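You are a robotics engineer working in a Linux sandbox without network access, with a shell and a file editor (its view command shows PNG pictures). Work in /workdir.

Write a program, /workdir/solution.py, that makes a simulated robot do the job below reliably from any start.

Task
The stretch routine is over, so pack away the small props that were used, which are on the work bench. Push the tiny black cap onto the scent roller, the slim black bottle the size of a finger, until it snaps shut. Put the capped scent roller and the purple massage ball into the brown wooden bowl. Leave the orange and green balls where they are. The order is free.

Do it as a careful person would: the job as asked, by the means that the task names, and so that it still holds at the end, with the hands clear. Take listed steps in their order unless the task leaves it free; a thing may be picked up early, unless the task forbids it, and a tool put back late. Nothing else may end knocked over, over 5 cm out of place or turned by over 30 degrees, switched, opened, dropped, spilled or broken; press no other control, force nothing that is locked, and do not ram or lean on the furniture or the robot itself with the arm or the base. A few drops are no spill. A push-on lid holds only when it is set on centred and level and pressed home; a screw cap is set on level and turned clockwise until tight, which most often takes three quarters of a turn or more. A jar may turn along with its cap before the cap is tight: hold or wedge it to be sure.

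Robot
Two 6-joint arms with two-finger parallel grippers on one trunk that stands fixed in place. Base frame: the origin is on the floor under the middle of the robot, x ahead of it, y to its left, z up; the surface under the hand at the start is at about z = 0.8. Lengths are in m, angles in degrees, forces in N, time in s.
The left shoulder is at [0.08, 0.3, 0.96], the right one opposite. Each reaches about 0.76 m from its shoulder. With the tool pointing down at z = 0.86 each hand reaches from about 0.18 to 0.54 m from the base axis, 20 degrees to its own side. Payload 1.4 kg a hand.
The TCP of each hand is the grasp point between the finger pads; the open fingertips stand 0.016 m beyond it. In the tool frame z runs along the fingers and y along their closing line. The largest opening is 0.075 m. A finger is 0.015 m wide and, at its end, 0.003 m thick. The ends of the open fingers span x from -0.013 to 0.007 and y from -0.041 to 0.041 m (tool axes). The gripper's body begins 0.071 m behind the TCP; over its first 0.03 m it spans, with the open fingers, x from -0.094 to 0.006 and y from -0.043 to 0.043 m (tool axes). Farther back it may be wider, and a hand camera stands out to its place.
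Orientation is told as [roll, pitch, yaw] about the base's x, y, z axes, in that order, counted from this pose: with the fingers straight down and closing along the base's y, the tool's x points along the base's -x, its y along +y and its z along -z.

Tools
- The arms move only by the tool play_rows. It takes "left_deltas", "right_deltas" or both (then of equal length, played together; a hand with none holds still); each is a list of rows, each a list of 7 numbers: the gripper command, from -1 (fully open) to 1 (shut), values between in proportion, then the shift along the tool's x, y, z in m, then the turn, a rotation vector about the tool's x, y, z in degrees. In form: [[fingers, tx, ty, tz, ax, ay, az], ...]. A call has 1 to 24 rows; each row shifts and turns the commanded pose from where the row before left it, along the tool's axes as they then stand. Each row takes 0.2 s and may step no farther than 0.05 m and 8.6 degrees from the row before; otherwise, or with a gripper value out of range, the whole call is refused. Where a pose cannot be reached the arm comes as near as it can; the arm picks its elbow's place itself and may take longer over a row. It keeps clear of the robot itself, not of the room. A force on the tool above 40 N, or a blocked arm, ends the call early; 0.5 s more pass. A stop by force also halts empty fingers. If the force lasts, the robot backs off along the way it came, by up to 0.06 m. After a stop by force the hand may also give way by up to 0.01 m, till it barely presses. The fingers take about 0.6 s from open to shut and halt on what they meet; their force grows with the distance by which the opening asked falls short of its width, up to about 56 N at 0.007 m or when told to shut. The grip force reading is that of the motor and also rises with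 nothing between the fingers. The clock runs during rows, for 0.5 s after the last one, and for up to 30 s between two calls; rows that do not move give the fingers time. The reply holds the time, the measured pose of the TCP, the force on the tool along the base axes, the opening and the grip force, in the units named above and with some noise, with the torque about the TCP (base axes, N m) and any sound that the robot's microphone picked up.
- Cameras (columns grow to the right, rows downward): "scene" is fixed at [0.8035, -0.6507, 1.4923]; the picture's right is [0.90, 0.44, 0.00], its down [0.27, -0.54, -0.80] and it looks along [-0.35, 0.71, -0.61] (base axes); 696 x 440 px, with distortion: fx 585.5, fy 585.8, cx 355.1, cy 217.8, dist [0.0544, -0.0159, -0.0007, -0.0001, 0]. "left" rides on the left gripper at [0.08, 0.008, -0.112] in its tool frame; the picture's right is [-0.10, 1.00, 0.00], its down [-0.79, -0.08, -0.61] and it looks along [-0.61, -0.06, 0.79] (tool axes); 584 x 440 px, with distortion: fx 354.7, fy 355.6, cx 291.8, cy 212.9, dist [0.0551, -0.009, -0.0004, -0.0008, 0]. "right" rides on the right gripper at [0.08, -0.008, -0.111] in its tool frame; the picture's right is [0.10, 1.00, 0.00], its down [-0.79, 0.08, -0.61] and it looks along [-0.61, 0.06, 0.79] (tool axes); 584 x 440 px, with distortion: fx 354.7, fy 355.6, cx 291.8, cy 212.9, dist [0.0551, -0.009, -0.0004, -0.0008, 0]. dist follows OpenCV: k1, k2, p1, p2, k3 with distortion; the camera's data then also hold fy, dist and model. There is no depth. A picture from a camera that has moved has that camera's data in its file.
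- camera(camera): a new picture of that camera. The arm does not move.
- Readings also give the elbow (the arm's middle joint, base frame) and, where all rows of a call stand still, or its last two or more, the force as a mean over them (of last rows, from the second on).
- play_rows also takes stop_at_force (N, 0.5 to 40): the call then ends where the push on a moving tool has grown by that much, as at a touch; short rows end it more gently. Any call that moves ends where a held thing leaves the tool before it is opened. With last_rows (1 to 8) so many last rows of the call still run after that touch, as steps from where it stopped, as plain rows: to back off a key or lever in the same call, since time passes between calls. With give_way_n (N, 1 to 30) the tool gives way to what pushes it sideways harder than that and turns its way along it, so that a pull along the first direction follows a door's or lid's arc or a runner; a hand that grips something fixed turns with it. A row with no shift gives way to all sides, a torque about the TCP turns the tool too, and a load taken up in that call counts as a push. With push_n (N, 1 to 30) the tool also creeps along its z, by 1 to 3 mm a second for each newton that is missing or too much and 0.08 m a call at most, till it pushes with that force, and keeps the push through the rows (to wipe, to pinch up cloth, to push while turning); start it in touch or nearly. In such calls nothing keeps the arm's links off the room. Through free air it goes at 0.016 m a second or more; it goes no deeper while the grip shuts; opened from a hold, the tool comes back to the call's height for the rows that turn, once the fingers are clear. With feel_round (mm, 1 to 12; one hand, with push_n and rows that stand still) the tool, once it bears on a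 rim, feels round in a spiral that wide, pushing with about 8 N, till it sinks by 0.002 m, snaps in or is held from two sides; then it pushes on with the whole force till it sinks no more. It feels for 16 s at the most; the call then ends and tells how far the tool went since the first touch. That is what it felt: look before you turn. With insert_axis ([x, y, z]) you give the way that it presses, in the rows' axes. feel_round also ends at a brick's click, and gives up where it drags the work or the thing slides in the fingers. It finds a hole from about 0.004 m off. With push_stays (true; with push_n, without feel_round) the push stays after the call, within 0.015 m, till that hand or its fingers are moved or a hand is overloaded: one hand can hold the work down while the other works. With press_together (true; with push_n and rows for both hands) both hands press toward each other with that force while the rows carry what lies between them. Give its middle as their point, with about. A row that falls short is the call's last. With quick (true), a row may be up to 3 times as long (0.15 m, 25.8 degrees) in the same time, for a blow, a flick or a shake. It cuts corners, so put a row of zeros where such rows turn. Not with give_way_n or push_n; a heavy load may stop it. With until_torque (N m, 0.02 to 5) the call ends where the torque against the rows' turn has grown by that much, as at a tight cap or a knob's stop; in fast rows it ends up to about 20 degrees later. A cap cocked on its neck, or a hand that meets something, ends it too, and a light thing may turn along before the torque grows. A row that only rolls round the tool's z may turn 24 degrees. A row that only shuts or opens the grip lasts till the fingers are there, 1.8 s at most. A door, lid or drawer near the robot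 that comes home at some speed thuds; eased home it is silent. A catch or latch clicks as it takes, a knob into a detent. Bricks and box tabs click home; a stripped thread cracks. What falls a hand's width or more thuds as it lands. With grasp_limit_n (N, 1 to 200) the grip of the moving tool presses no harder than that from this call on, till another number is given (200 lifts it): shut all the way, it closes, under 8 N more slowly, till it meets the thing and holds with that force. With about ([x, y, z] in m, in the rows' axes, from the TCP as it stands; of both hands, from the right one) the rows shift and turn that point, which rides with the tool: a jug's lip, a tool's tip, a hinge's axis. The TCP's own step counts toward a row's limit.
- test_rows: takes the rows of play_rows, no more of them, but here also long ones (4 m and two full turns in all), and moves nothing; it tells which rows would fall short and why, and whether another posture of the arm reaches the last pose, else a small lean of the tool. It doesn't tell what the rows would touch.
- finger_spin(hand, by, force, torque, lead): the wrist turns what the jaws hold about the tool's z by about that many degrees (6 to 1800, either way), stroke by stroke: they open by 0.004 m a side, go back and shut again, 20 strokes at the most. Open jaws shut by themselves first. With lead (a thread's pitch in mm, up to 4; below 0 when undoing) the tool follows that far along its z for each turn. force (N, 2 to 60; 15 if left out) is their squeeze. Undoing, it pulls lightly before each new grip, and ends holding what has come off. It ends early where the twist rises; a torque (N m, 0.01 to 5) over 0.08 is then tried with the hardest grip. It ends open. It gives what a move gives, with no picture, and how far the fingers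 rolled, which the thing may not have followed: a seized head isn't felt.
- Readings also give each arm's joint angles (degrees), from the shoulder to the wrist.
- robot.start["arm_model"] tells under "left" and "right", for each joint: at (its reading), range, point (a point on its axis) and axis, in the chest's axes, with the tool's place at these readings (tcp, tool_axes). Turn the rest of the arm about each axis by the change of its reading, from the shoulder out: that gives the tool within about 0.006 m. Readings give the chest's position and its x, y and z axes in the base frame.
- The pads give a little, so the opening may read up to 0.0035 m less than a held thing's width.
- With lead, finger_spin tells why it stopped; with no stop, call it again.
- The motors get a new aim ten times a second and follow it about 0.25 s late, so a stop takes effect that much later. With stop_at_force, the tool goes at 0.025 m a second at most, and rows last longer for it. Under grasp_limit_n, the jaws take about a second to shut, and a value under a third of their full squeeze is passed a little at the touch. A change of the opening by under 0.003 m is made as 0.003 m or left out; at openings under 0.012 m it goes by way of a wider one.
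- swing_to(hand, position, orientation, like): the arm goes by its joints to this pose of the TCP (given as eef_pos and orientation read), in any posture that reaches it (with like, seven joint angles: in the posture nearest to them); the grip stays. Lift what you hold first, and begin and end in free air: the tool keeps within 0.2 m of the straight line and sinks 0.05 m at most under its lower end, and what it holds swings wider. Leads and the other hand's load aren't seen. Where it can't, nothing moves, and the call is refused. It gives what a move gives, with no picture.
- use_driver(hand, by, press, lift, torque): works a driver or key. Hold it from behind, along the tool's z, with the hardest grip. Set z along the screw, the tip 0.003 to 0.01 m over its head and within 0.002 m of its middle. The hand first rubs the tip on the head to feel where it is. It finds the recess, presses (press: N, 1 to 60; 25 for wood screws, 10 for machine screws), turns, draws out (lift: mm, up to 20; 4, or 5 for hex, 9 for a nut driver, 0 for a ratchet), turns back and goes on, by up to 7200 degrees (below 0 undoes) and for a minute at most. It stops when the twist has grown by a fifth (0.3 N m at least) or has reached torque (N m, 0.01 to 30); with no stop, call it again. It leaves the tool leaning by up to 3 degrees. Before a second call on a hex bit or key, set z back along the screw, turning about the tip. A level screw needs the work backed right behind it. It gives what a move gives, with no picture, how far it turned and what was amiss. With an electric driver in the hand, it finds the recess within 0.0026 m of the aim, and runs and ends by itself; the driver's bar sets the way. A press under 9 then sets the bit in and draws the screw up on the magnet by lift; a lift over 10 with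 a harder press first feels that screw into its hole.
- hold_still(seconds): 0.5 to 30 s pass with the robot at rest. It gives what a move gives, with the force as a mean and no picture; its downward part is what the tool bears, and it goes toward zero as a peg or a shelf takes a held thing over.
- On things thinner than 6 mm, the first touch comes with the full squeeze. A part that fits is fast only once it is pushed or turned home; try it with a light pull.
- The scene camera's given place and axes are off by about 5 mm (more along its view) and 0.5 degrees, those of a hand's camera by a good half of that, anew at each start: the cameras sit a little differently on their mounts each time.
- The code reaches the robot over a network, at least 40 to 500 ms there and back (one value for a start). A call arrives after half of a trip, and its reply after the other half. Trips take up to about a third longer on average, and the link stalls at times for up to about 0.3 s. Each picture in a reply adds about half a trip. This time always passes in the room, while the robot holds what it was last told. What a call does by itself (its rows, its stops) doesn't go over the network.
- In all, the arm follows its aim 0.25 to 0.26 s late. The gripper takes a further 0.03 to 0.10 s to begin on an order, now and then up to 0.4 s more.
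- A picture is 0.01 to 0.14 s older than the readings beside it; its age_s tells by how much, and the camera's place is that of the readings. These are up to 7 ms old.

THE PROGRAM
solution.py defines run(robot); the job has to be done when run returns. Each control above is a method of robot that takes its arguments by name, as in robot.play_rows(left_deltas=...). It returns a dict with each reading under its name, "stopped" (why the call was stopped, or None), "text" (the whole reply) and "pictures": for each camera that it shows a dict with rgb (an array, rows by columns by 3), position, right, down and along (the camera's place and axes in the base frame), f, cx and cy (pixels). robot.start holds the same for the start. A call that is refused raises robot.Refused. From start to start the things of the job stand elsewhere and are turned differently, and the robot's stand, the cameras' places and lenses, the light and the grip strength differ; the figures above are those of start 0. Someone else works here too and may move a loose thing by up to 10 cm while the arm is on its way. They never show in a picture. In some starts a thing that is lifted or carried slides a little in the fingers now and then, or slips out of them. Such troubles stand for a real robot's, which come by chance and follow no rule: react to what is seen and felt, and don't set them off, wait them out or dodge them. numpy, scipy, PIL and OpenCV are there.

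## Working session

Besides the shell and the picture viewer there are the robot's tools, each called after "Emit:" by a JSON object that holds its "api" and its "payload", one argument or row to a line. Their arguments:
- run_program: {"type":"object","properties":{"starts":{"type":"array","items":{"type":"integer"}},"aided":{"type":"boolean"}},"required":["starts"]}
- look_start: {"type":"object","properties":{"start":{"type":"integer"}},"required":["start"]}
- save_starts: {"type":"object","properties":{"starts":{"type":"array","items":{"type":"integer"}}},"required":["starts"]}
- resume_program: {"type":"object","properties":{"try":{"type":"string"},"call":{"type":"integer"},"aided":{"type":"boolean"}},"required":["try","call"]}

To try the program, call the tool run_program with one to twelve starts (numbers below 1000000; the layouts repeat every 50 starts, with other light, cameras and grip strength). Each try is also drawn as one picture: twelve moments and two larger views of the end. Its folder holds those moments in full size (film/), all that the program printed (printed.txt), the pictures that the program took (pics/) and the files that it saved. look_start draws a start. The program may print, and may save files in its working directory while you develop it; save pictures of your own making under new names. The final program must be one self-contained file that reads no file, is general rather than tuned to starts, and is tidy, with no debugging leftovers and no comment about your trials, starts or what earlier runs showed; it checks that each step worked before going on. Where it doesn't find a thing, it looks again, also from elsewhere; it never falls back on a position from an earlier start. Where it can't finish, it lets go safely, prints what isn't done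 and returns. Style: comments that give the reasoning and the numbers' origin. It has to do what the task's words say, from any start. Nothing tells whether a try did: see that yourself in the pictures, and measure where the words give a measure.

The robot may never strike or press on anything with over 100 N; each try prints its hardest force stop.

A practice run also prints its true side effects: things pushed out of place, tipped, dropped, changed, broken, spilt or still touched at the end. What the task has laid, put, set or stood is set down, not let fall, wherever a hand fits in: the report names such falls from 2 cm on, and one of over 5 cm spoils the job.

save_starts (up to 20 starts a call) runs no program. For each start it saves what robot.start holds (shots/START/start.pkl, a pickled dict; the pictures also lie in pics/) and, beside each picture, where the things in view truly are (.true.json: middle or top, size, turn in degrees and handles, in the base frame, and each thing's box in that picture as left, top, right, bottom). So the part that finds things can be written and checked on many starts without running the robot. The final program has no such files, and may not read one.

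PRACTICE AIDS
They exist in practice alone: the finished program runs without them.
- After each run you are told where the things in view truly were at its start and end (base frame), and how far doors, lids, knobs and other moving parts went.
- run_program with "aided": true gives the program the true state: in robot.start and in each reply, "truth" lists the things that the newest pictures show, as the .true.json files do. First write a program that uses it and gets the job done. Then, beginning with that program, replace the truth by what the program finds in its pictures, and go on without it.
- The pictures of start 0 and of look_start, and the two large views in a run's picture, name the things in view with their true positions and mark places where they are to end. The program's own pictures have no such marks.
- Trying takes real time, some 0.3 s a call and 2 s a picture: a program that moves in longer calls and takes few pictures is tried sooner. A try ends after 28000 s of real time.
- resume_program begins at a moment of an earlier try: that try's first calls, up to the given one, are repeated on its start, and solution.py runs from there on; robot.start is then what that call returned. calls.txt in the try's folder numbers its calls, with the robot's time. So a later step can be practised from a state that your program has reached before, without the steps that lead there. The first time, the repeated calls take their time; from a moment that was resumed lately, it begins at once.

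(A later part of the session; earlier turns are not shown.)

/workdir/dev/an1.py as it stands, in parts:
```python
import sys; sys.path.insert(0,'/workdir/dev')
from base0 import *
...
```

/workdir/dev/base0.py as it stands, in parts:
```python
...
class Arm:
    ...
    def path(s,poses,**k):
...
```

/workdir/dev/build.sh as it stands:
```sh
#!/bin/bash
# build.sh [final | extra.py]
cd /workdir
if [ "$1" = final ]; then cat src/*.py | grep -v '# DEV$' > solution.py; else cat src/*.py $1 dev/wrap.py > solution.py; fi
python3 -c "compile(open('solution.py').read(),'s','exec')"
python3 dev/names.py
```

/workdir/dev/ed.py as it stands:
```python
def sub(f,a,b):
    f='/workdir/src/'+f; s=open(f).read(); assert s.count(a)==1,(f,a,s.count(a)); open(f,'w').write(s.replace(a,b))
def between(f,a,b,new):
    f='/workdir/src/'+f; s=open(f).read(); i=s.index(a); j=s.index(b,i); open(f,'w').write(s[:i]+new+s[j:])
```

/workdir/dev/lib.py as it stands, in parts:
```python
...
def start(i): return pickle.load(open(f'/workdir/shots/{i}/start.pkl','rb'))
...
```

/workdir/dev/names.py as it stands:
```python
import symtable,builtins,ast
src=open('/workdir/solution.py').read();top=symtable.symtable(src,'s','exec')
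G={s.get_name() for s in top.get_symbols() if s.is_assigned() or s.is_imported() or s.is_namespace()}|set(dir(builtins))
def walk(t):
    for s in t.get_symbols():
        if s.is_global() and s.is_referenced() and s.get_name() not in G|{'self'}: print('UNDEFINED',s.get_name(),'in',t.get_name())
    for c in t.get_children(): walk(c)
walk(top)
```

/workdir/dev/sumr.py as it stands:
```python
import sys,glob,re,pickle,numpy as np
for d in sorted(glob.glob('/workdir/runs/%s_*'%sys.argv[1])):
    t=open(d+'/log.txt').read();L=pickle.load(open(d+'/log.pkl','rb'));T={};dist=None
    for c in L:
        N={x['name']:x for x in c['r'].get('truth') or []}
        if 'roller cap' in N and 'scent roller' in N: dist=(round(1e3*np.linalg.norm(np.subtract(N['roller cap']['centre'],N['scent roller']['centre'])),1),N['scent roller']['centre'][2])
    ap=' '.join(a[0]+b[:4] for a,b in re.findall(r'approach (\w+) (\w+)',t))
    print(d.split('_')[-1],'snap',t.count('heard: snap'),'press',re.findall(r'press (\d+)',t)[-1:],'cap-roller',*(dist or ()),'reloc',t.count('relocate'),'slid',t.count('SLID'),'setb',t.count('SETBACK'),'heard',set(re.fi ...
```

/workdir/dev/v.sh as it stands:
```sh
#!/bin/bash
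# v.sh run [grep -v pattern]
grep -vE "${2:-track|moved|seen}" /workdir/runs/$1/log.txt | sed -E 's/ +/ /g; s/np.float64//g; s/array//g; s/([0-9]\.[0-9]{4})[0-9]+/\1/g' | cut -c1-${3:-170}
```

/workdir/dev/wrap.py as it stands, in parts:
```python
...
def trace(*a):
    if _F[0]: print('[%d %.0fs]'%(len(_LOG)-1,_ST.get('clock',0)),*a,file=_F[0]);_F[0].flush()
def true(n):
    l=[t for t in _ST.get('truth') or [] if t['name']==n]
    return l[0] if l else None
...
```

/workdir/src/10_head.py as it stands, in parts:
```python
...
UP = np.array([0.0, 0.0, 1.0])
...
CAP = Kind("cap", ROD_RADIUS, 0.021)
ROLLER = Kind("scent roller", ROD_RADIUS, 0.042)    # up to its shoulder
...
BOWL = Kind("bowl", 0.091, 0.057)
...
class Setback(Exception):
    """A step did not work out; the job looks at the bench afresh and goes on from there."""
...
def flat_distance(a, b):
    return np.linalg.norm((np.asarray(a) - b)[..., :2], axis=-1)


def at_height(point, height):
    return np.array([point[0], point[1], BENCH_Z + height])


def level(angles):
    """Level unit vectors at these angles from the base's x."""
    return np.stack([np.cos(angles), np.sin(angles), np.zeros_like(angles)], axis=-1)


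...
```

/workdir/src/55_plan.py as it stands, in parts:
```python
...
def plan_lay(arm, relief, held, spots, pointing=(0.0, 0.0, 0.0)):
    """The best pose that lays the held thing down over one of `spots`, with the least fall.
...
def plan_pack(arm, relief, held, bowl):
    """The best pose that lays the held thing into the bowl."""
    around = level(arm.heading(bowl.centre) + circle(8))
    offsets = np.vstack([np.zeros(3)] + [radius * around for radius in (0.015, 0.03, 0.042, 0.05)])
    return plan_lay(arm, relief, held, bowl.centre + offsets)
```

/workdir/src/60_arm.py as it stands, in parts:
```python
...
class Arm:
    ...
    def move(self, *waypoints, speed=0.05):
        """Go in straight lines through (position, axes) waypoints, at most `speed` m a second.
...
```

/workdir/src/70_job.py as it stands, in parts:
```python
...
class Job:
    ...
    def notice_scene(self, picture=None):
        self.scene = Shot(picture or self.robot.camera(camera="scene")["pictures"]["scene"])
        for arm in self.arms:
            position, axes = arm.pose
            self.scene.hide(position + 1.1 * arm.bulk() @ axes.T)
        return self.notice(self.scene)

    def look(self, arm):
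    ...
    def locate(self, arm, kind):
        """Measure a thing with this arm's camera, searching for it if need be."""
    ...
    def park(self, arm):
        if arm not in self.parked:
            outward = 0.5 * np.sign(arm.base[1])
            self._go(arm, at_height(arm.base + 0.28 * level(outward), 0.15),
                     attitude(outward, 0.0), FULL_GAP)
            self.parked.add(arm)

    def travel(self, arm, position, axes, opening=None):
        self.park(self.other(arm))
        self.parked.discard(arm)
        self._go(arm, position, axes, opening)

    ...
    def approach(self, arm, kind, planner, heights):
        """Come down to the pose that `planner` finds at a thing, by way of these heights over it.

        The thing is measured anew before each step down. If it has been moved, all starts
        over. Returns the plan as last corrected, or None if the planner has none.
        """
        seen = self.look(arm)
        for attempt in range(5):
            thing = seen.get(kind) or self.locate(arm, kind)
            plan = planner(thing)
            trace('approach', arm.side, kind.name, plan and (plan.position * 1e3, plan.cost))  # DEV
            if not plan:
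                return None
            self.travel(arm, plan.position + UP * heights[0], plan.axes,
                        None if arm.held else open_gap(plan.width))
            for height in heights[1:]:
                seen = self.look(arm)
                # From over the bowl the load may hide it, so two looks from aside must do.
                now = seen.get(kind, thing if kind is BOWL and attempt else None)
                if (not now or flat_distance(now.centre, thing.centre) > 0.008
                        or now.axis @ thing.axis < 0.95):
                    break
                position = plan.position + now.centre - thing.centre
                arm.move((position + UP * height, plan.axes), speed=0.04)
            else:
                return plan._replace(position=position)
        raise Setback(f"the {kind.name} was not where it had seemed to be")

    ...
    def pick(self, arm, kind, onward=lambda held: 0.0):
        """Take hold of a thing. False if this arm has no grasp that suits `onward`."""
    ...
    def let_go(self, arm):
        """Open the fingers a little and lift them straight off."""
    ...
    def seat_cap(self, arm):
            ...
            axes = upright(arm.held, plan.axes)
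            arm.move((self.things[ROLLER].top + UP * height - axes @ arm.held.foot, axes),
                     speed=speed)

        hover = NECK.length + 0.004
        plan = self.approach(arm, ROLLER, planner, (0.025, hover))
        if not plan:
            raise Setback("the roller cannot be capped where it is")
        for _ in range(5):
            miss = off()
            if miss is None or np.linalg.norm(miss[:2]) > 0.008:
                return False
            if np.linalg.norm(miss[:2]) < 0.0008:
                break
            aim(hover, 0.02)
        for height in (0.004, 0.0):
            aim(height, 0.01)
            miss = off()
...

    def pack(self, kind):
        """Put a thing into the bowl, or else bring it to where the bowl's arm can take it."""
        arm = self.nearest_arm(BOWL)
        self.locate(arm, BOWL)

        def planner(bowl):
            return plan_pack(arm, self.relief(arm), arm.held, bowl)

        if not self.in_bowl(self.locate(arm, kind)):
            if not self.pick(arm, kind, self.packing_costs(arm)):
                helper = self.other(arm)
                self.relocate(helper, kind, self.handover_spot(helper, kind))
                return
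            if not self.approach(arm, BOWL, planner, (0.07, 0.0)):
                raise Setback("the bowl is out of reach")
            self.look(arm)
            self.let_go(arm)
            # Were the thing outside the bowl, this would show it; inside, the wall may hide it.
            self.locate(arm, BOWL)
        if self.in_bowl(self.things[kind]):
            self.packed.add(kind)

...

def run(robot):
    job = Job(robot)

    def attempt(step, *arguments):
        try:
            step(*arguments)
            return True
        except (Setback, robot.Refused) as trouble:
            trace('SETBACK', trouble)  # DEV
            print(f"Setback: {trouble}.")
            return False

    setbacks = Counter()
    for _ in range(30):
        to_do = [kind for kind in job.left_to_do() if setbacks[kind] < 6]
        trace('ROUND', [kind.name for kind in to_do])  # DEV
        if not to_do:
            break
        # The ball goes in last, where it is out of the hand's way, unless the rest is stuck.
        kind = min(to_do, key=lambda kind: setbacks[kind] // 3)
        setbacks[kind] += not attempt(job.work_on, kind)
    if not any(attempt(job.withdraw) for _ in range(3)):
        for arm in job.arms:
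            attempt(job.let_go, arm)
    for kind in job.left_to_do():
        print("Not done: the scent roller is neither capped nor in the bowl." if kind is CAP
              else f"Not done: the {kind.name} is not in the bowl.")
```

```bash
cd /workdir; sed -n 1,40p src/40_rods.py; dev/v.sh 023_start5 'track' 200 | tail -60
```

```text
# ---------------------------------------------------------------- the cap and the roller

def outline(rod, eye):
    """Points on a rod's silhouette and the outward directions there."""
    view = eye - rod.centre
    across = view - rod.axis * (view @ rod.axis)
    front, side = unit(across), unit(np.cross(rod.axis, across))
    graze = np.arccos(min(1.0, ROD_RADIUS / np.linalg.norm(across)))

    def radial(angles):
        return np.outer(np.cos(angles), front) + np.outer(np.sin(angles), side)

    # Seen within 10 degrees of end-on, the glossy side mirrors the wood and only the end is dark.
    end_on = np.linalg.norm(across) - ROD_RADIUS < 0.17 * np.linalg.norm(view)
    points, outward = [], []
    along = [] if end_on else np.arange(0.0015, rod.kind.length - 0.001, 0.0015)
    for normal in radial([-graze, graze]):
        points.append(rod.foot + np.outer(along, rod.axis) + ROD_RADIUS * normal)
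        outward.append(np.tile(normal, (len(along), 1)))
    angles = circle(26) - np.pi
    for end, face in ((rod.foot, -rod.axis), (rod.top, rod.axis)):
        # An end that faces the eye is outlined by its far rim, the other by its near rim.
        far = np.full(len(angles), np.pi) if end_on else np.abs(angles) - graze
        normals = radial(angles[far * np.sign((eye - end) @ face) > 0.2])
        rim = end + ROD_RADIUS * normals
        out = unit(np.cross(np.cross(rod.axis, normals), rim - eye))
        points.append(rim)
        outward.append(out * np.sign((out * (normals + face)).sum(axis=1))[:, None])
    points, outward = np.vstack(points), np.vstack(outward)
    if rod.kind is ROLLER and (eye - rod.top) @ rod.axis > 0:
        # The bright neck hides the middle of the shoulder's far rim.
        keep = (np.abs((points - rod.top) @ side) > NECK.radius + 0.001) | (
            (points - rod.top) @ rod.axis < -0.0005)
        points, outward = points[keep], outward[keep]
    return points, outward


# The ways in which a rod may be off, each a shift and a turn of one standard deviation.
STANDING = np.diag([0.01, 0.01, 0, 0, 0, 0])[:2]
LYING = np.vstack([STANDING, [0, 0, 0, 0, 0, 0.5]])
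[107 180s] locate left bowl
[108 182s] moved [ 0. 0.2 -0.4] q [14. 54. 38. 79. 90. -4.] F 0.1
[109 184s] moved [-26.7 7.1 -14.5] q [14. 54. 37. 79. 90. -4.] F -0.04
[110 184s] seen bowl[755. 119.] e[ 1. -4.];
[110 184s] locate left purple ball
[111 188s] moved [10.7 -9.3 7.3] q [38. 52. 38. 87. 89. -6.] F -1.6
[112 190s] moved [-3.6 3.5 -7.7] q [38. 53. 38. 87. 90. -6.] F 1.8
[113 190s] seen purple[493. -77.] e[ 4. -10.];
[113 190s] approach left purple ball (([490.5 , -74.35, 827.52]), (1.3649))
[114 193s] moved [-1.6 0.7 3.2] q [38. 52. 53. 43. 86. -9.] F 0.2
[115 194s] moved [-0.2 -0.2 2.7] q [38. 53. 54. 42. 86. -9.] F 1.3
[116 194s] seen purple[491. -75.] e[ 2. -8.];
[117 199s] moved [-0.7 -0.6 3.8] q [38. 53. 67. 28. 86. -9.] F 1.0
[118 199s] seen purple[493. -77.] e[ 4. -10.];
[119 201s] moved [-0.9 -0.8 2. ] q [38. 56. 64. 28. 86. -9.] F 0.7
[121 204s] closed 0.0576
[122 204s] held [-6.04 0.17 -0.45] [-0.64 -0. -0.77]
[122 204s] HELD true-est [-5.3 10.9 -1.5] tilt 1 0 z [0.797, 0.862] gap 0.0576 tied True
[123 204s] HELD true-est [-5.4 10.9 -2.5] tilt 1 0 z [0.797, 0.862] gap 0.0576 tied True
[123 204s] seen
[123 204s] locate left bowl
[124 206s] moved [-1.4 0.3 -2.5] q [38. 55. 62. 33. 86. -8.] F -3.1
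[125 211s] moved [-1.3 -1.3 1.6] q [ 7. 54. 38. 78. 91. -3.] F -1.9
[126 213s] moved [-24.5 1.7 -16.7] q [ 7. 54. 38. 78. 91. -4.] F -2.87
[127 213s] HELD true-est [-14.5 3.3 0.7] tilt 21 22 z [0.879, 0.97] gap 0.0568 tied True
[127 213s] seen
[128 213s] seen bowl[761. 130.] e[7. 7.]; capped[724. 131.] e[ 7. -2.];
[129 216s] moved [ 0.1 -0.1 3.8] q [20. 54. 36. 79. 90. -5.] F 0.2
[130 218s] moved [-27.4 10.7 -15.2] q [19. 53. 40. 77. 90. -4.] F -3.0
[131 218s] HELD true-est [-12.1 6.9 1. ] tilt 21 22 z [0.883, 0.974] gap 0.0568 tied True
[131 218s] seen bowl[757. 119.] e[ 3. -4.];
[131 218s] lay fall 0.0259 23.9560
[131 218s] approach left bowl (([714.18, 130.04, 857.13]), (23.9560))
[132 223s] moved [ 1.6 -0.9 10.3] q [14. 66. 37. 20. 91. -4.] F 1.1
[133 223s] HELD true-est [-24.3 6.5 -9.2] tilt 26 26 z [0.886, 0.982] gap 0.0568 tied False
[133 223s] seen bowl[770. 118.] e[16. -5.];
[133 223s] lay fall 0.0378 47.2650
[133 223s] approach left bowl (([725.77, 92.42, 870.64]), (47.2650))
[134 226s] moved [-0.1 1.1 1.5] q [17. 67. 37. 14. 93. -3.] F -0.2
[135 228s] moved [-8.6 3. -1.2] q [17. 67. 38. 13. 93. -2.] F -0.4
[136 228s] HELD true-est [-22.3 10.7 -9.6] tilt 30 30 z [0.887, 0.986] gap 0.0568 tied False
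[136 228s] seen bowl[794. 101.] e[ 40. -22.];
[136 228s] lay fall 0.0443 62.3793
[136 228s] approach left bowl (([744.8 , 114.51, 872.82]), (62.3793))
[137 231s] moved [-0.5 0.2 0.8] q [15. 69. 37. 8. 90. -4.] F 0.2
[138 232s] moved [-7.8 1.8 -0.7] q [15. 69. 38. 6. 90. -4.] F -0.8
[139 232s] HELD true-est [-23.5 7. -9.7] tilt 35 35 z [0.886, 0.989] gap 0.0568 tied False
[139 232s] seen
[140 237s] moved [ 4.9 -2.4 26.8] q [15. 75. 38. -3. 90. -4.] F 1.97
[141 237s] HELD true-est [-25.6 7.8 -7.9] tilt 39 39 z [0.846, 0.951] gap 0.0568 tied False
[141 237s] seen
[141 237s] HELD true-est [-25.6 7.8 -7.9] tilt 39 39 z [0.846, 0.951] gap 0.0568 tied False
[143 242s] moved [-8.3 1.6 -6.8] q [15. 68. 38. 4. 90. -4.] F -1.1
[144 244s] moved [-10.1 1.7 -9. ] q [15. 67. 39. 4. 90. -4.] F -2.01
[144 244s] locate left bowl
[145 248s] moved [ 1.1 -0.2 1.1] q [15. 53. 40. 73. 90. -4.] F -1.6
[146 250s] moved [-24.6 5.8 -11.4] q [15. 54. 38. 74. 90. -4.] F -0.2
[147 250s] seen bowl[754. 119.] e[ 0. -4.]; purple[777. 114.] e[ 23. -11.];
[147 250s] ROUND []
[148 255s] moved [-4.9 -3.4 -4.3] q [-25. 19. 91. 80. 91. 1.] F -3.5
```

```bash
cd /workdir/dev; cat > /tmp/e.py <<'E'
import sys;sys.path.insert(0,'/workdir/dev')
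from ed import *
sub('70_job.py','''        for attempt in range(5):
            thing = seen.get(kind) or self.locate(arm, kind)''','''        for _ in range(5):
            thing = seen.get(kind) or self.locate(arm, kind)''')
sub('70_job.py','''                # From over the bowl the load may hide it, so two looks from aside must do.
                now = seen.get(kind, thing if kind is BOWL and attempt else None)
''','''                now = seen.get(kind)
''')
sub('70_job.py','''    def pack(self, kind):
''','''    def lay_into_bowl(self, arm):
        for tolerance in (0.008, 0.045, 0.045):
            bowl = self.locate(arm, BOWL)
            plan = plan_pack(arm, self.relief(arm), arm.held, bowl)
            trace('approach', arm.side, 'bowl', plan and (plan.position * 1e3, plan.cost))  # DEV
            if not plan:
                raise Setback("the bowl is out of reach")
            self.travel(arm, plan.position + 0.07 * UP, plan.axes)
            # From here the load hides much of the bowl and the view may be flat, so this look
            # only tells whether the bowl has been moved. In doubt it is measured once more.
            now = self.look(arm).get(BOWL)
            if (flat_distance(now.centre, bowl.centre) if now else 0.01) < tolerance:
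                arm.move((plan.position, plan.axes), speed=0.04)
                self.look(arm)
                self.let_go(arm)
                return
        raise Setback("the bowl was not where it had seemed to be")

    def pack(self, kind):
''')
sub('70_job.py','''        self.locate(arm, BOWL)

        def planner(bowl):
            return plan_pack(arm, self.relief(arm), arm.held, bowl)

''','''        self.locate(arm, BOWL)
''')
sub('70_job.py','''            if not self.approach(arm, BOWL, planner, (0.07, 0.0)):
                raise Setback("the bowl is out of reach")
            self.look(arm)
            self.let_go(arm)
''','''            self.lay_into_bowl(arm)
''')
E
python3 /tmp/e.py; cd ..; dev/build.sh; cat > dev/x_lay2.py <<'E'


_job_run = run
def run(robot):
    job = Job(robot)
    arm = job.arms[1]
    seed = int(abs(robot.start['left_eef_pos'][0]) * 1e4 + abs(robot.start['right_eef_pos'][1]) * 1e4)
    rng = np.random.default_rng(seed)
    for kind, spot in ((ROLLER, [0.50, -0.28]), (CAP, [0.44, -0.17])):
        job.locate(arm, kind)
        job.pick(arm, kind, lambda held: 30 * held.axis[2] ** 2)
        relief = job.relief(arm)
        way = rng.uniform(-np.pi, np.pi)
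        plan = plan_lay(arm, relief, arm.held, [at_height(spot, 0)], 3 * level(way))
        job.travel(arm, plan.position + 0.004 * UP, plan.axes)
        job.look(arm)
        job.let_go(arm)
    for a in job.arms: job.park(a)
    job.things = {}
    job.notice_scene()
    trace('PRELUDE DONE', true('roller cap'), true('scent roller'))
    global Job
    real, Job = Job, lambda robot: job
    try: _job_run(robot)
    finally: Job = real
E
sed -i 's/^def run(robot):\n    job = Job/&/' dev/x_lay2.py; python3 - <<'E'
s=open('/workdir/dev/x_lay2.py').read()
s=s.replace("    global Job\n","").replace("def run(robot):\n","def run(robot):\n    global Job\n")
open('/workdir/dev/x_lay2.py','w').write(s)
E
dev/build.sh
```

```text
(no output)
```

Emit:
{"api": "run_program", "payload": {
  "starts": [10,2,4,13,20,55],
  "aided": true
}}

```text
start 10: the program ran to its end; ended at 243 s after 121 calls; force stops 0; side effects: none; picture: runs/024_start10/film.png
truly, at the start (base frame, m): scent roller middle [0.662, -0.208, 0.824], turned 177.0 degrees; massage ball middle [0.441, 0.014, 0.831], turned -48.0 degrees; ball bowl middle [0.68, 0.233, 0.828], turned -154.0 degrees; add key middle [0.581, -0.305, 0.859], slid to -0.0 (shut 0.0, open 0.002); start key middle [0.581, -0.345, 0.859], slid to -0.0 (shut 0.0, open 0.002); hold timer middle [0.575, -0.345, 0.829], turned -90.0 degrees; roller cap middle [0.45, -0.12, 0.81], turned 0.0 degrees; clear key middle [0.581, -0.385, 0.859], slid to -0.0 (shut 0.0, open 0.002); sponge middle [0.675, -0.325, 0.816]; yoga block middle [0.665, 0.485, 0.838], turned -9.0 degrees; mat spray trigger middle [0.76, -0.319, 0.98], turned to -0.0 degrees (shut 0.0, open 20.0); stretch strap middle [0.731, -0.499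, 0.819], its own corners [[0.568, -0.465, 0.802], [0.761, -0.52, 0.801], [0.761, -0.52, 0.841], [0.568, -0.425, 0.802]], 21% lying open; mat spray middle [0.79, -0.315, 0.912], turned 8.0 degrees
truly, at the end (base frame, m): scent roller middle [0.715, 0.228, 0.813], turned -90.0 degrees; massage ball middle [0.652, 0.241, 0.837], turned -6.0 degrees; ball bowl middle [0.68, 0.233, 0.828], turned -154.0 degrees; strap ring middle [0.547, -0.445, 0.802], turned 0.0 degrees; clear key middle [0.581, -0.385, 0.859], slid to -0.0 (shut 0.0, open 0.002); start key middle [0.581, -0.345, 0.859], slid to -0.0 (shut 0.0, open 0.002); hold timer middle [0.575, -0.345, 0.829], turned -90.0 degrees; add key middle [0.581, -0.305, 0.859], slid to -0.0 (shut 0.0, open 0.002); yoga block middle [0.665, 0.485, 0.838], turned -9.0 degrees; sponge middle [0.675, -0.325, 0.816]; right bench drawer middle [0.5, -0.697, 0.668], slid to 0.0 (shut 0.0, open 0.36)
truly, parts that move: add key slides from 0 (shut) to 2 (open) mm: -0 at the start, -0 to -0 on the way, -0 at the end; start key slides from 0 (shut) to 2 (open) mm: -0 at the start, -0 to -0 on the way, -0 at the end; clear key slides from 0 (shut) to 2 (open) mm: -0 at the start, -0 to -0 on the way, -0 at the end; mat spray trigger turns from 0 (shut) to 20 (open) degrees: -0 at the start, -0 to -0 on the way, -0 at the end; right bench drawer slides from 0 (shut) to 360 (open) mm: 0 at the start, 0 to 0 on the way, 0 at the end

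start 2: the program ran to its end; ended at 281 s after 127 calls; force stops 0; side effects: none; picture: runs/024_start2/film.png
truly, at the start (base frame, m): scent roller middle [0.569, -0.041, 0.824], turned 87.0 degrees; massage ball middle [0.531, 0.078, 0.831], turned 38.0 degrees; ball bowl middle [0.692, 0.273, 0.828], turned 9.0 degrees; add key middle [0.581, -0.305, 0.859], slid to -0.0 (shut 0.0, open 0.002); start key middle [0.581, -0.345, 0.859], slid to -0.0 (shut 0.0, open 0.002); hold timer middle [0.575, -0.345, 0.829], turned -90.0 degrees; roller cap middle [0.45, -0.12, 0.81], turned 0.0 degrees; clear key middle [0.581, -0.385, 0.859], slid to -0.0 (shut 0.0, open 0.002); strap ring middle [0.547, -0.445, 0.802], turned 0.0 degrees; sponge middle [0.675, -0.325, 0.816]; yoga block middle [0.665, 0.485, 0.838], turned -9.0 degrees; middle bench drawer middle [0.5, 0.05, 0.668], slid to 0.0 (shut 0.0, open 0.36); mat spray trigger middle [0.76, -0.319, 0.98], turned to -0.0 degrees (shut 0.0, open 20.0); stretch strap middle [0.731, -0.499, 0.819], its own corners [[0.568, -0.465, 0.802], [0.761, -0.52, 0.801], [0.761, -0.52, 0.841], [0.568, -0.425, 0.802]], 21% lying open; mat spray middle [0.79, -0.315, 0.912], turned 8.0 degrees
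truly, at the end (base frame, m): scent roller middle [0.723, 0.276, 0.813], turned -94.0 degrees; massage ball middle [0.658, 0.274, 0.837], turned 74.0 degrees; ball bowl middle [0.692, 0.273, 0.828], turned 9.0 degrees; strap ring middle [0.547, -0.445, 0.802], turned 0.0 degrees; clear key middle [0.581, -0.385, 0.859], slid to -0.0 (shut 0.0, open 0.002); start key middle [0.581, -0.345, 0.859], slid to -0.0 (shut 0.0, open 0.002); hold timer middle [0.575, -0.345, 0.829], turned -90.0 degrees; add key middle [0.581, -0.305, 0.859], slid to -0.0 (shut 0.0, open 0.002); yoga block middle [0.665, 0.485, 0.838], turned -9.0 degrees; sponge middle [0.675, -0.325, 0.816]; right bench drawer middle [0.5, -0.697, 0.668], slid to 0.0 (shut 0.0, open 0.36)
truly, parts that move: add key slides from 0 (shut) to 2 (open) mm: -0 at the start, -0 to -0 on the way, -0 at the end; start key slides from 0 (shut) to 2 (open) mm: -0 at the start, -0 to -0 on the way, -0 at the end; clear key slides from 0 (shut) to 2 (open) mm: -0 at the start, -0 to -0 on the way, -0 at the end; middle bench drawer slides from 0 (shut) to 360 (open) mm: 0 at the start, 0 to 0 on the way, 0 at the end; mat spray trigger turns from 0 (shut) to 20 (open) degrees: -0 at the start, -0 to -0 on the way, -0 at the end; right bench drawer slides from 0 (shut) to 360 (open) mm: 0 at the start, 0 to 0 on the way, 0 at the end

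start 4: the program ran to its end; ended at 261 s after 150 calls; force stops 0; side effects: none; picture: runs/024_start4/film.png
truly, at the start (base frame, m): scent roller middle [0.584, -0.17, 0.824], turned 0.0 degrees; massage ball middle [0.496, -0.034, 0.831], turned -21.0 degrees; ball bowl middle [0.584, 0.18, 0.828], turned 0.0 degrees; roller cap middle [0.65, -0.17, 0.81], turned 0.0 degrees; add key middle [0.781, -0.355, 0.859], slid to -0.0 (shut 0.0, open 0.002); hold timer middle [0.775, -0.395, 0.829], turned -90.0 degrees; start key middle [0.781, -0.395, 0.859], slid to -0.0 (shut 0.0, open 0.002); clear key middle [0.781, -0.435, 0.859], slid to -0.0 (shut 0.0, open 0.002)
truly, at the end (base frame, m): scent roller middle [0.596, 0.152, 0.813], turned -12.0 degrees; massage ball middle [0.549, 0.18, 0.837], turned -25.0 degrees; ball bowl middle [0.584, 0.18, 0.828], turned 0.0 degrees; roller cap middle [0.602, 0.18, 0.813], turned -12.0 degrees
truly, parts that move: add key slides from 0 (shut) to 2 (open) mm: -0 at the start, -0 to -0 on the way, -0 at the end; start key slides from 0 (shut) to 2 (open) mm: -0 at the start, -0 to -0 on the way, -0 at the end; clear key slides from 0 (shut) to 2 (open) mm: -0 at the start, -0 to -0 on the way, -0 at the end; middle bench drawer slides from 0 (shut) to 360 (open) mm: 0 at the start, 0 to 0 on the way, 0 at the end

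start 13: the program ran to its end; ended at 267 s after 124 calls; force stops 0; side effects: none; picture: runs/024_start13/film.png
truly, at the start (base frame, m): scent roller middle [0.607, -0.088, 0.824], turned 28.0 degrees; massage ball middle [0.402, 0.078, 0.831], turned -132.0 degrees; ball bowl middle [0.679, 0.184, 0.828], turned -66.0 degrees; hold timer middle [0.575, -0.345, 0.829], turned -90.0 degrees; roller cap middle [0.45, -0.12, 0.81], turned 0.0 degrees; yoga block middle [0.665, 0.485, 0.838], turned -9.0 degrees; stretch strap middle [0.731, -0.499, 0.819], its own corners [[0.568, -0.465, 0.802], [0.761, -0.52, 0.801], [0.761, -0.52, 0.841], [0.568, -0.425, 0.802]], 21% lying open
truly, at the end (base frame, m): scent roller middle [0.699, 0.18, 0.813], turned -100.0 degrees; massage ball middle [0.711, 0.209, 0.837], turned -49.0 degrees; ball bowl middle [0.679, 0.184, 0.828], turned -66.0 degrees; strap ring middle [0.547, -0.445, 0.802], turned 0.0 degrees; hold timer middle [0.575, -0.345, 0.829], turned -90.0 degrees; add key middle [0.581, -0.305, 0.859], slid to -0.0 (shut 0.0, open 0.002); yoga block middle [0.665, 0.485, 0.838], turned -9.0 degrees; sponge middle [0.675, -0.325, 0.816]; right bench drawer middle [0.5, -0.697, 0.668], slid to 0.0 (shut 0.0, open 0.36)
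truly, parts that move: middle bench drawer slides from 0 (shut) to 360 (open) mm: 0 at the start, 0 to 0 on the way, 0 at the end; add key slides from 0 (shut) to 2 (open) mm: -0 at the start, -0 to -0 on the way, -0 at the end; right bench drawer slides from 0 (shut) to 360 (open) mm: 0 at the start, 0 to 0 on the way, 0 at the end

start 20: the program ran to its end; ended at 258 s after 124 calls; force stops 0; side effects: none; picture: runs/024_start20/film.png
truly, at the start (base frame, m): scent roller middle [0.672, -0.275, 0.824], turned -30.0 degrees; massage ball middle [0.641, -0.074, 0.831], turned 73.0 degrees; ball bowl middle [0.704, 0.174, 0.828], turned -11.0 degrees; roller cap middle [0.45, -0.17, 0.81], turned 0.0 degrees; add key middle [0.581, -0.355, 0.859], slid to -0.0 (shut 0.0, open 0.002); start key middle [0.581, -0.395, 0.859], slid to -0.0 (shut 0.0, open 0.002); hold timer middle [0.575, -0.395, 0.829], turned -90.0 degrees; clear key middle [0.581, -0.435, 0.859], slid to -0.0 (shut 0.0, open 0.002); strap ring middle [0.547, -0.495, 0.802], turned 0.0 degrees; sponge middle [0.675, -0.375, 0.816]; yoga block middle [0.665, 0.435, 0.838], turned -9.0 degrees; middle bench drawer middle [0.5, 0.0, 0.668], slid to 0.0 (shut 0.0, open 0.36); mat spray trigger middle [0.76, -0.369, 0.98], turned to -0.0 degrees (shut 0.0, open 20.0); mat spray middle [0.79, -0.365, 0.912], turned 8.0 degrees; stretch strap middle [0.731, -0.549, 0.819], its own corners [[0.568, -0.515, 0.802], [0.761, -0.57, 0.801], [0.761, -0.57, 0.841], [0.568, -0.475, 0.802]], 21% lying open
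truly, at the end (base frame, m): scent roller middle [0.739, 0.173, 0.813], turned 74.0 degrees; massage ball middle [0.674, 0.184, 0.837], turned 96.0 degrees; ball bowl middle [0.704, 0.174, 0.828], turned -11.0 degrees; clear key middle [0.581, -0.435, 0.859], slid to -0.0 (shut 0.0, open 0.002); strap ring middle [0.547, -0.495, 0.802], turned 0.0 degrees; start key middle [0.581, -0.395, 0.859], slid to -0.0 (shut 0.0, open 0.002); hold timer middle [0.575, -0.395, 0.829], turned -90.0 degrees; add key middle [0.581, -0.355, 0.859], slid to -0.0 (shut 0.0, open 0.002); yoga block middle [0.665, 0.435, 0.838], turned -9.0 degrees; sponge middle [0.675, -0.375, 0.816]
truly, parts that move: add key slides from 0 (shut) to 2 (open) mm: -0 at the start, -0 to -0 on the way, -0 at the end; start key slides from 0 (shut) to 2 (open) mm: -0 at the start, -0 to -0 on the way, -0 at the end; clear key slides from 0 (shut) to 2 (open) mm: -0 at the start, -0 to -0 on the way, -0 at the end; middle bench drawer slides from 0 (shut) to 360 (open) mm: 0 at the start, 0 to 0 on the way, 0 at the end; mat spray trigger turns from 0 (shut) to 20 (open) degrees: -0 at the start, -0 to -0 on the way, -0 at the end

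start 55: the program ran to its end; ended at 337 s after 153 calls; force stops 0; side effects: massage ball purple was dropped, not set down; massage ball was let fall 5 cm into its place; picture: runs/024_start55/film.png
truly, at the start (base frame, m): scent roller middle [0.743, -0.074, 0.824], turned 49.0 degrees; massage ball middle [0.489, -0.067, 0.831], turned -92.0 degrees; ball bowl middle [0.754, 0.123, 0.828], turned -90.0 degrees; add key middle [0.631, -0.355, 0.859], slid to -0.0 (shut 0.0, open 0.002); hold timer middle [0.625, -0.395, 0.829], turned -90.0 degrees; strap ring middle [0.597, -0.495, 0.802], turned 0.0 degrees; sponge middle [0.725, -0.375, 0.816]; yoga block middle [0.715, 0.435, 0.838], turned -9.0 degrees; middle bench drawer middle [0.55, 0.0, 0.668], slid to 0.0 (shut 0.0, open 0.36); mat spray trigger middle [0.81, -0.369, 0.98], turned to -0.0 degrees (shut 0.0, open 20.0)
truly, at the end (base frame, m): scent roller middle [0.692, 0.136, 0.83], turned 85.0 degrees; massage ball middle [0.743, 0.127, 0.837], turned -113.0 degrees; ball bowl middle [0.754, 0.123, 0.828], turned -90.0 degrees; strap ring middle [0.597, -0.495, 0.802], turned 0.0 degrees; hold timer middle [0.625, -0.395, 0.829], turned -90.0 degrees; add key middle [0.631, -0.355, 0.859], slid to -0.0 (shut 0.0, open 0.002); yoga block middle [0.715, 0.435, 0.838], turned -9.0 degrees; sponge middle [0.725, -0.375, 0.816]
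truly, parts that move: add key slides from 0 (shut) to 2 (open) mm: -0 at the start, -0 to -0 on the way, -0 at the end; middle bench drawer slides from 0 (shut) to 360 (open) mm: 0 at the start, 0 to 0 on the way, 0 at the end; mat spray trigger turns from 0 (shut) to 20 (open) degrees: -0 at the start, -0 to -0 on the way, -0 at the end; start key slides from 0 (shut) to 2 (open) mm: -0 at the start, -0 to -0 on the way, -0 at the end; clear key slides from 0 (shut) to 2 (open) mm: -0 at the start, -0 to -0 on the way, -0 at the end
Setback: the scent roller is out of reach.
```

```bash
cd /workdir; python3 dev/sumr.py 024; dev/v.sh 024_start55 'track|moved' 170 | awk '/ROUND/{n++} {print}' | grep -vE 'press|off ' | cut -c1-150
```

```text
start10 snap 1 press ['20'] cap-roller 29.0 0.813 reloc 1 slid 0 setb 0 heard set() falls [5, 4] | rscen rcap rscen lcapp lbowl lpurp lbowl
start13 snap 1 press ['24'] cap-roller 29.4 0.813 reloc 1 slid 0 setb 0 heard set() falls [5, 8] | rscen rcap rscen lcapp lbowl lpurp lbowl
start2 snap 1 press ['20'] cap-roller 29.0 0.813 reloc 1 slid 1 setb 0 heard set() falls [5, 2] | rscen rcap rscen lcapp lbowl lpurp lbowl
start20 snap 1 press ['16'] cap-roller 29.1 0.813 reloc 1 slid 0 setb 0 heard set() falls [5, 7] | rscen rcap rscen lcapp lbowl lpurp lbowl
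start4 snap 1 press ['16'] cap-roller 28.6 0.813 reloc 2 slid 1 setb 0 heard set() falls [12, 2] | rscen rcap rcap rcap rscen lcapp lbowl lpurp lbowl
start55 snap 1 press ['16'] cap-roller 28.8 0.83 reloc 2 slid 0 setb 1 heard set() falls [25, 25, 27] | rscen rscen rcap rscen lcapp lcapp lbowl lbowl lpurp lbowl
[0 0s] seen bowl[743. 105.] e[-11. -18.]; purple[487. -77.] e[ -2. -10.]; scent[736. -87.] e[ -7. -13.]; cap LYING[296. -17.] e;
[0 0s] ROUND ['cap', 'purple ball']
[0 0s] locate right scent roller
[5 12s] seen bowl[750. 116.] e[-4. -7.]; purple[487. -68.] e[-2. -1.]; scent[741. -77.] e[-2. -3.];
[5 12s] locate right cap
[7 17s] seen purple[490. -71.] e[ 1. -4.];
[8 17s] seen bowl[743. 105.] e[-11. -18.]; purple[487. -79.] e[ -2. -12.]; scent[736. -87.] e[ -7. -13.]; cap[ 495. -181.] e[ -5. -11.];
[10 22s] seen purple[491. -65.] e[2. 2.]; cap[ 501. -169.] e[1. 1.];
[10 22s] relocate scent roller [ 0.49 -0.25 0.8 ]
[10 22s] locate right scent roller
[12 27s] seen bowl[751. 124.] e[-3. 1.]; purple[489. -66.] e[-0. 1.]; scent[747. -71.] e[4. 3.];
[12 27s] approach right scent roller None
[12 27s] SETBACK the scent roller is out of reach
[12 27s] ROUND ['cap', 'purple ball']
[12 27s] locate right scent roller
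[14 31s] seen bowl[749. 123.] e[-5. 0.]; purple[488. -68.] e[-1. -1.]; scent[746. -70.] e[3. 4.];
[14 31s] locate right cap
[16 35s] seen cap[ 501. -169.] e[1. 1.];
[16 35s] relocate scent roller [ 0.49 -0.27 0.8 ]
[16 35s] locate right scent roller
[18 40s] seen bowl[750. 123.] e[-4. -0.]; purple[488. -66.] e[-1. 1.]; scent[746. -71.] e[3. 3.];
[18 40s] approach right scent roller (([734.15, -73.97, 838.63]), (15.6107))
[21 48s] seen bowl[748. 122.] e[-6. -1.]; scent[742. -72.] e[-1. 2.];
[23 52s] seen bowl[753. 129.] e[-1. 6.]; scent[742. -71.] e[-1. 3.];
[26 58s] closed 0.0129
[27 58s] held [11.21 -0.13 20.24] [-0.87 -0. -0.5 ]
[27 58s] HELD true-est [ 1. -2.4 3. ] tilt 0 0 z [0.8, 0.848] gap 0.0129 tied True
[31 68s] HELD true-est [ 0.6 -0.8 2.6] tilt 1 1 z [0.816, 0.864] gap 0.0129 tied True
[31 68s] seen cap[ 500. -169.] e[0. 1.];
[33 72s] HELD true-est [ 1.2 -0.6 2.9] tilt 1 1 z [0.803, 0.851] gap 0.0129 tied True
[33 72s] seen cap[ 500. -169.] e[-0. 1.];
[35 75s] HELD true-est [ 0.5 -1. 2.7] tilt 0 0 z [0.8, 0.848] gap 0.0129 tied True
[35 75s] seen cap[ 500. -169.] e[-0. 1.];
[35 75s] HELD true-est [ 0.5 -1. 2.7] tilt 0 0 z [0.8, 0.848] gap 0.0129 tied True
[37 81s] ROUND ['cap', 'purple ball']
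[37 81s] locate right scent roller
[39 85s] seen purple[490. -64.] e[1. 3.]; scent[ 489. -270.] e[1. 1.];
[39 85s] locate right cap
[41 89s] seen cap[ 500. -169.] e[-0. 1.]; scent[ 489. -270.] e[1. 1.];
[41 89s] approach right cap (([ 497.34, -170.02, 822.69]), (0.4909))
[44 95s] seen purple[490. -65.] e[1. 2.]; scent[ 489. -270.] e[1. 1.]; cap[ 500. -169.] e[-0. 1.];
[46 100s] seen purple[489. -64.] e[0. 3.]; scent[ 489. -270.] e[1. 1.]; cap[ 500. -170.] e[-0. 0.];
[49 106s] closed 0.0126
[50 106s] held [-0.69 -0.12 12.89] [-0.18 -0. -0.98]
[50 106s] HELD true-est [ 0.1 -0.6 0.5] tilt 0 0 z [0.8, 0.821] gap 0.0126 tied True
[51 106s] HELD true-est [ 0.1 -0.7 0.6] tilt 0 0 z [0.8, 0.821] gap 0.0126 tied True
[51 106s] seen purple[489. -64.] e[0. 3.]; scent[ 489. -270.] e[1. 1.];
[51 106s] approach right scent roller (([ 485.9 , -269.96, 865.06]), (0.0886))
[55 116s] HELD true-est [-0.7 -0.8 -0.4] tilt 0 0 z [0.867, 0.888] gap 0.0126 tied True
[55 116s] seen bowl[745. 119.] e[-9. -4.]; scent[ 489. -270.] e[1. 1.];
[57 119s] HELD true-est [-0.1 -0.8 0. ] tilt 0 0 z [0.852, 0.873] gap 0.0126 tied True
[57 119s] seen bowl[745. 119.] e[-9. -4.]; scent[ 489. -270.] e[1. 1.];
[59 122s] HELD true-est [-0.5 -0.3 0.1] tilt 0 0 z [0.851, 0.872] gap 0.0126 tied True
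[59 122s] seen bowl[745. 118.] e[-9. -5.]; scent[ 489. -270.] e[1. 1.];
[61 126s] HELD true-est [-0.5 -0.7 -0. ] tilt 0 0 z [0.846, 0.867] gap 0.0126 tied True
[61 126s] seen bowl[745. 119.] e[-9. -4.]; scent[ 489. -270.] e[1. 1.];
[63 130s] HELD true-est [-0.5 -0.8 -0.4] tilt 0 0 z [0.844, 0.865] gap 0.0126 tied True
[63 130s] seen scent[ 489. -270.] e[0. 1.];
[67 137s] REPLY None ['heard: snap']
[69 138s] HELD true-est [-0.5 -0.6 -0.2] tilt 0 0 z [0.842, 0.863] gap 0.0126 tied True
[69 138s] seen scent[ 489. -270.] e[1. 1.];
[71 142s] lifted 0.8873 0.6176 ('er cap', [0.487, -0.271, 0.863], 1, [0.853, 0.874]) ('roller', [0.486, -0.271, 0.835], 1, [0.81, 0.859])
[71 142s] handover [19.77 19.93 19.97 20.09 20.33 21.07 inf inf inf 22.58 26.25 inf inf inf inf inf inf inf inf inf inf inf inf inf inf inf inf inf in
[75 156s] HELD true-est [ 0.5 -0.7 -8.8] tilt 1 0 z [0.817, 0.865] gap 0.0126 tied True
[75 156s] seen bowl[750. 121.] e[-4. -2.]; purple[490. -64.] e[1. 3.];
[77 159s] HELD true-est [ 0.2 -0.4 -8.7] tilt 1 0 z [0.802, 0.851] gap 0.0126 tied True
[77 159s] seen purple[490. -65.] e[1. 2.];
[79 162s] HELD true-est [ 0.5 -0.5 -8.4] tilt 1 0 z [0.8, 0.848] gap 0.0126 tied True
[79 162s] seen purple[490. -64.] e[1. 3.];
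[79 162s] HELD true-est [ 0.5 -0.5 -8.4] tilt 1 0 z [0.8, 0.848] gap 0.0126 tied True
[81 168s] ROUND ['capped scent roller', 'purple ball']
[81 168s] locate left bowl
[84 176s] seen
[85 176s] seen bowl[744. 105.] e[-10. -18.]; purple[487. -77.] e[ -2. -10.]; capped[ 486. -202.] e[ -5. -10.];
[87 180s] seen bowl[755. 117.] e[ 1. -6.];
[87 180s] locate left capped scent roller
[90 187s] seen purple[497. -79.] e[ 8. -12.]; capped[ 500. -208.] e[ 9. -16.];
[90 187s] approach left capped scent roller (([ 493.88, -201.94, 857.63]), (24.3987))
[93 195s] seen capped[ 495. -202.] e[ 4. -10.];
[95 199s] seen capped[ 490. -197.] e[-1. -5.];
[95 199s] approach left capped scent roller (([ 484.41, -191.52, 857.63]), (24.3450))
[98 204s] seen capped[ 493. -201.] e[ 2. -9.];
[100 209s] seen capped[ 493. -200.] e[ 2. -8.];
[103 215s] closed 0.0127
[104 215s] held [22.85 -0.39 21.4 ] [-0.87 -0. -0.49]
[104 215s] HELD true-est [-2.4 7.7 -7.5] tilt 1 0 z [0.8, 0.848] gap 0.0127 tied True
[104 215s] locate left bowl
[109 228s] HELD true-est [-9.1 2.5 -8.1] tilt 42 42 z [0.868, 0.914] gap 0.0127 tied True
[109 228s] seen bowl[755. 121.] e[ 1. -2.];
[109 228s] lay fall 0.0248 20.7436
[109 228s] approach left bowl (([704.68, 134.21, 869.17]), (20.7436))
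[111 234s] HELD true-est [-11.8 6.9 -12.4] tilt 4 4 z [0.876, 0.925] gap 0.0127 tied False
[111 234s] seen bowl[768. 115.] e[14. -8.];
[111 234s] locate left bowl
[114 242s] HELD true-est [-9.7 2.6 -8.3] tilt 41 41 z [0.866, 0.912] gap 0.0127 tied True
[114 242s] seen bowl[755. 120.] e[ 1. -3.];
[114 242s] lay fall 0.0248 20.7412
[114 242s] approach left bowl (([705.44, 133.7 , 869.28]), (20.7412))
[116 247s] HELD true-est [-11.3 7. -12.5] tilt 4 4 z [0.874, 0.923] gap 0.0127 tied False
[116 247s] seen bowl[766. 116.] e[12. -7.];
[118 253s] HELD true-est [-7.7 5.9 -8.2] tilt 4 4 z [0.81, 0.859] gap 0.0127 tied False
[118 253s] seen bowl[759. 118.] e[ 5. -5.];
[118 253s] HELD true-est [-7.7 5.9 -8.2] tilt 4 4 z [0.81, 0.859] gap 0.0127 tied False
[121 261s] locate left bowl
[124 266s] seen bowl[755. 119.] e[ 1. -4.];
[124 266s] ROUND ['purple ball']
[124 266s] locate left bowl
[127 272s] seen bowl[755. 119.] e[ 1. -4.];
[127 272s] locate left purple ball
[130 279s] seen purple[493. -76.] e[ 4. -9.];
[130 279s] approach left purple ball (([490.97, -74.24, 827.52]), (1.3696))
[133 285s] seen purple[491. -75.] e[ 2. -8.];
[135 290s] seen purple[493. -77.] e[ 4. -10.];
[138 296s] closed 0.057
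[139 296s] held [-3.38 -0.1 -0.37] [-0.64 -0. -0.77]
[139 296s] HELD true-est [-4. 9.6 -0.5] tilt 0 0 z [0.799, 0.863] gap 0.057 tied True
[139 296s] locate left bowl
[143 307s] HELD true-est [-7.4 2.9 -2.8] tilt 22 22 z [0.882, 0.973] gap 0.0569 tied True
[143 307s] seen bowl[762. 118.] e[ 8. -5.];
[143 307s] lay fall 0.0267 25.1469
[143 307s] approach left bowl (([720.25, 128.99, 859.2 ]), (25.1469))
[145 312s] HELD true-est [-12. 7.3 -5.8] tilt 29 29 z [0.879, 0.977] gap 0.0569 tied False
[145 312s] seen bowl[764. 117.] e[10. -6.];
[147 318s] HELD true-est [-10. 6.4 -3.4] tilt 35 35 z [0.848, 0.951] gap 0.0569 tied False
[147 318s] seen bowl[763. 116.] e[ 9. -7.];
[147 318s] HELD true-est [-10. 6.4 -3.4] tilt 35 35 z [0.848, 0.951] gap 0.0569 tied False
[149 324s] locate left bowl
[152 330s] seen bowl[755. 119.] e[ 1. -4.]; purple[766. 117.] e[ 23. -10.];
[152 330s] ROUND []
```

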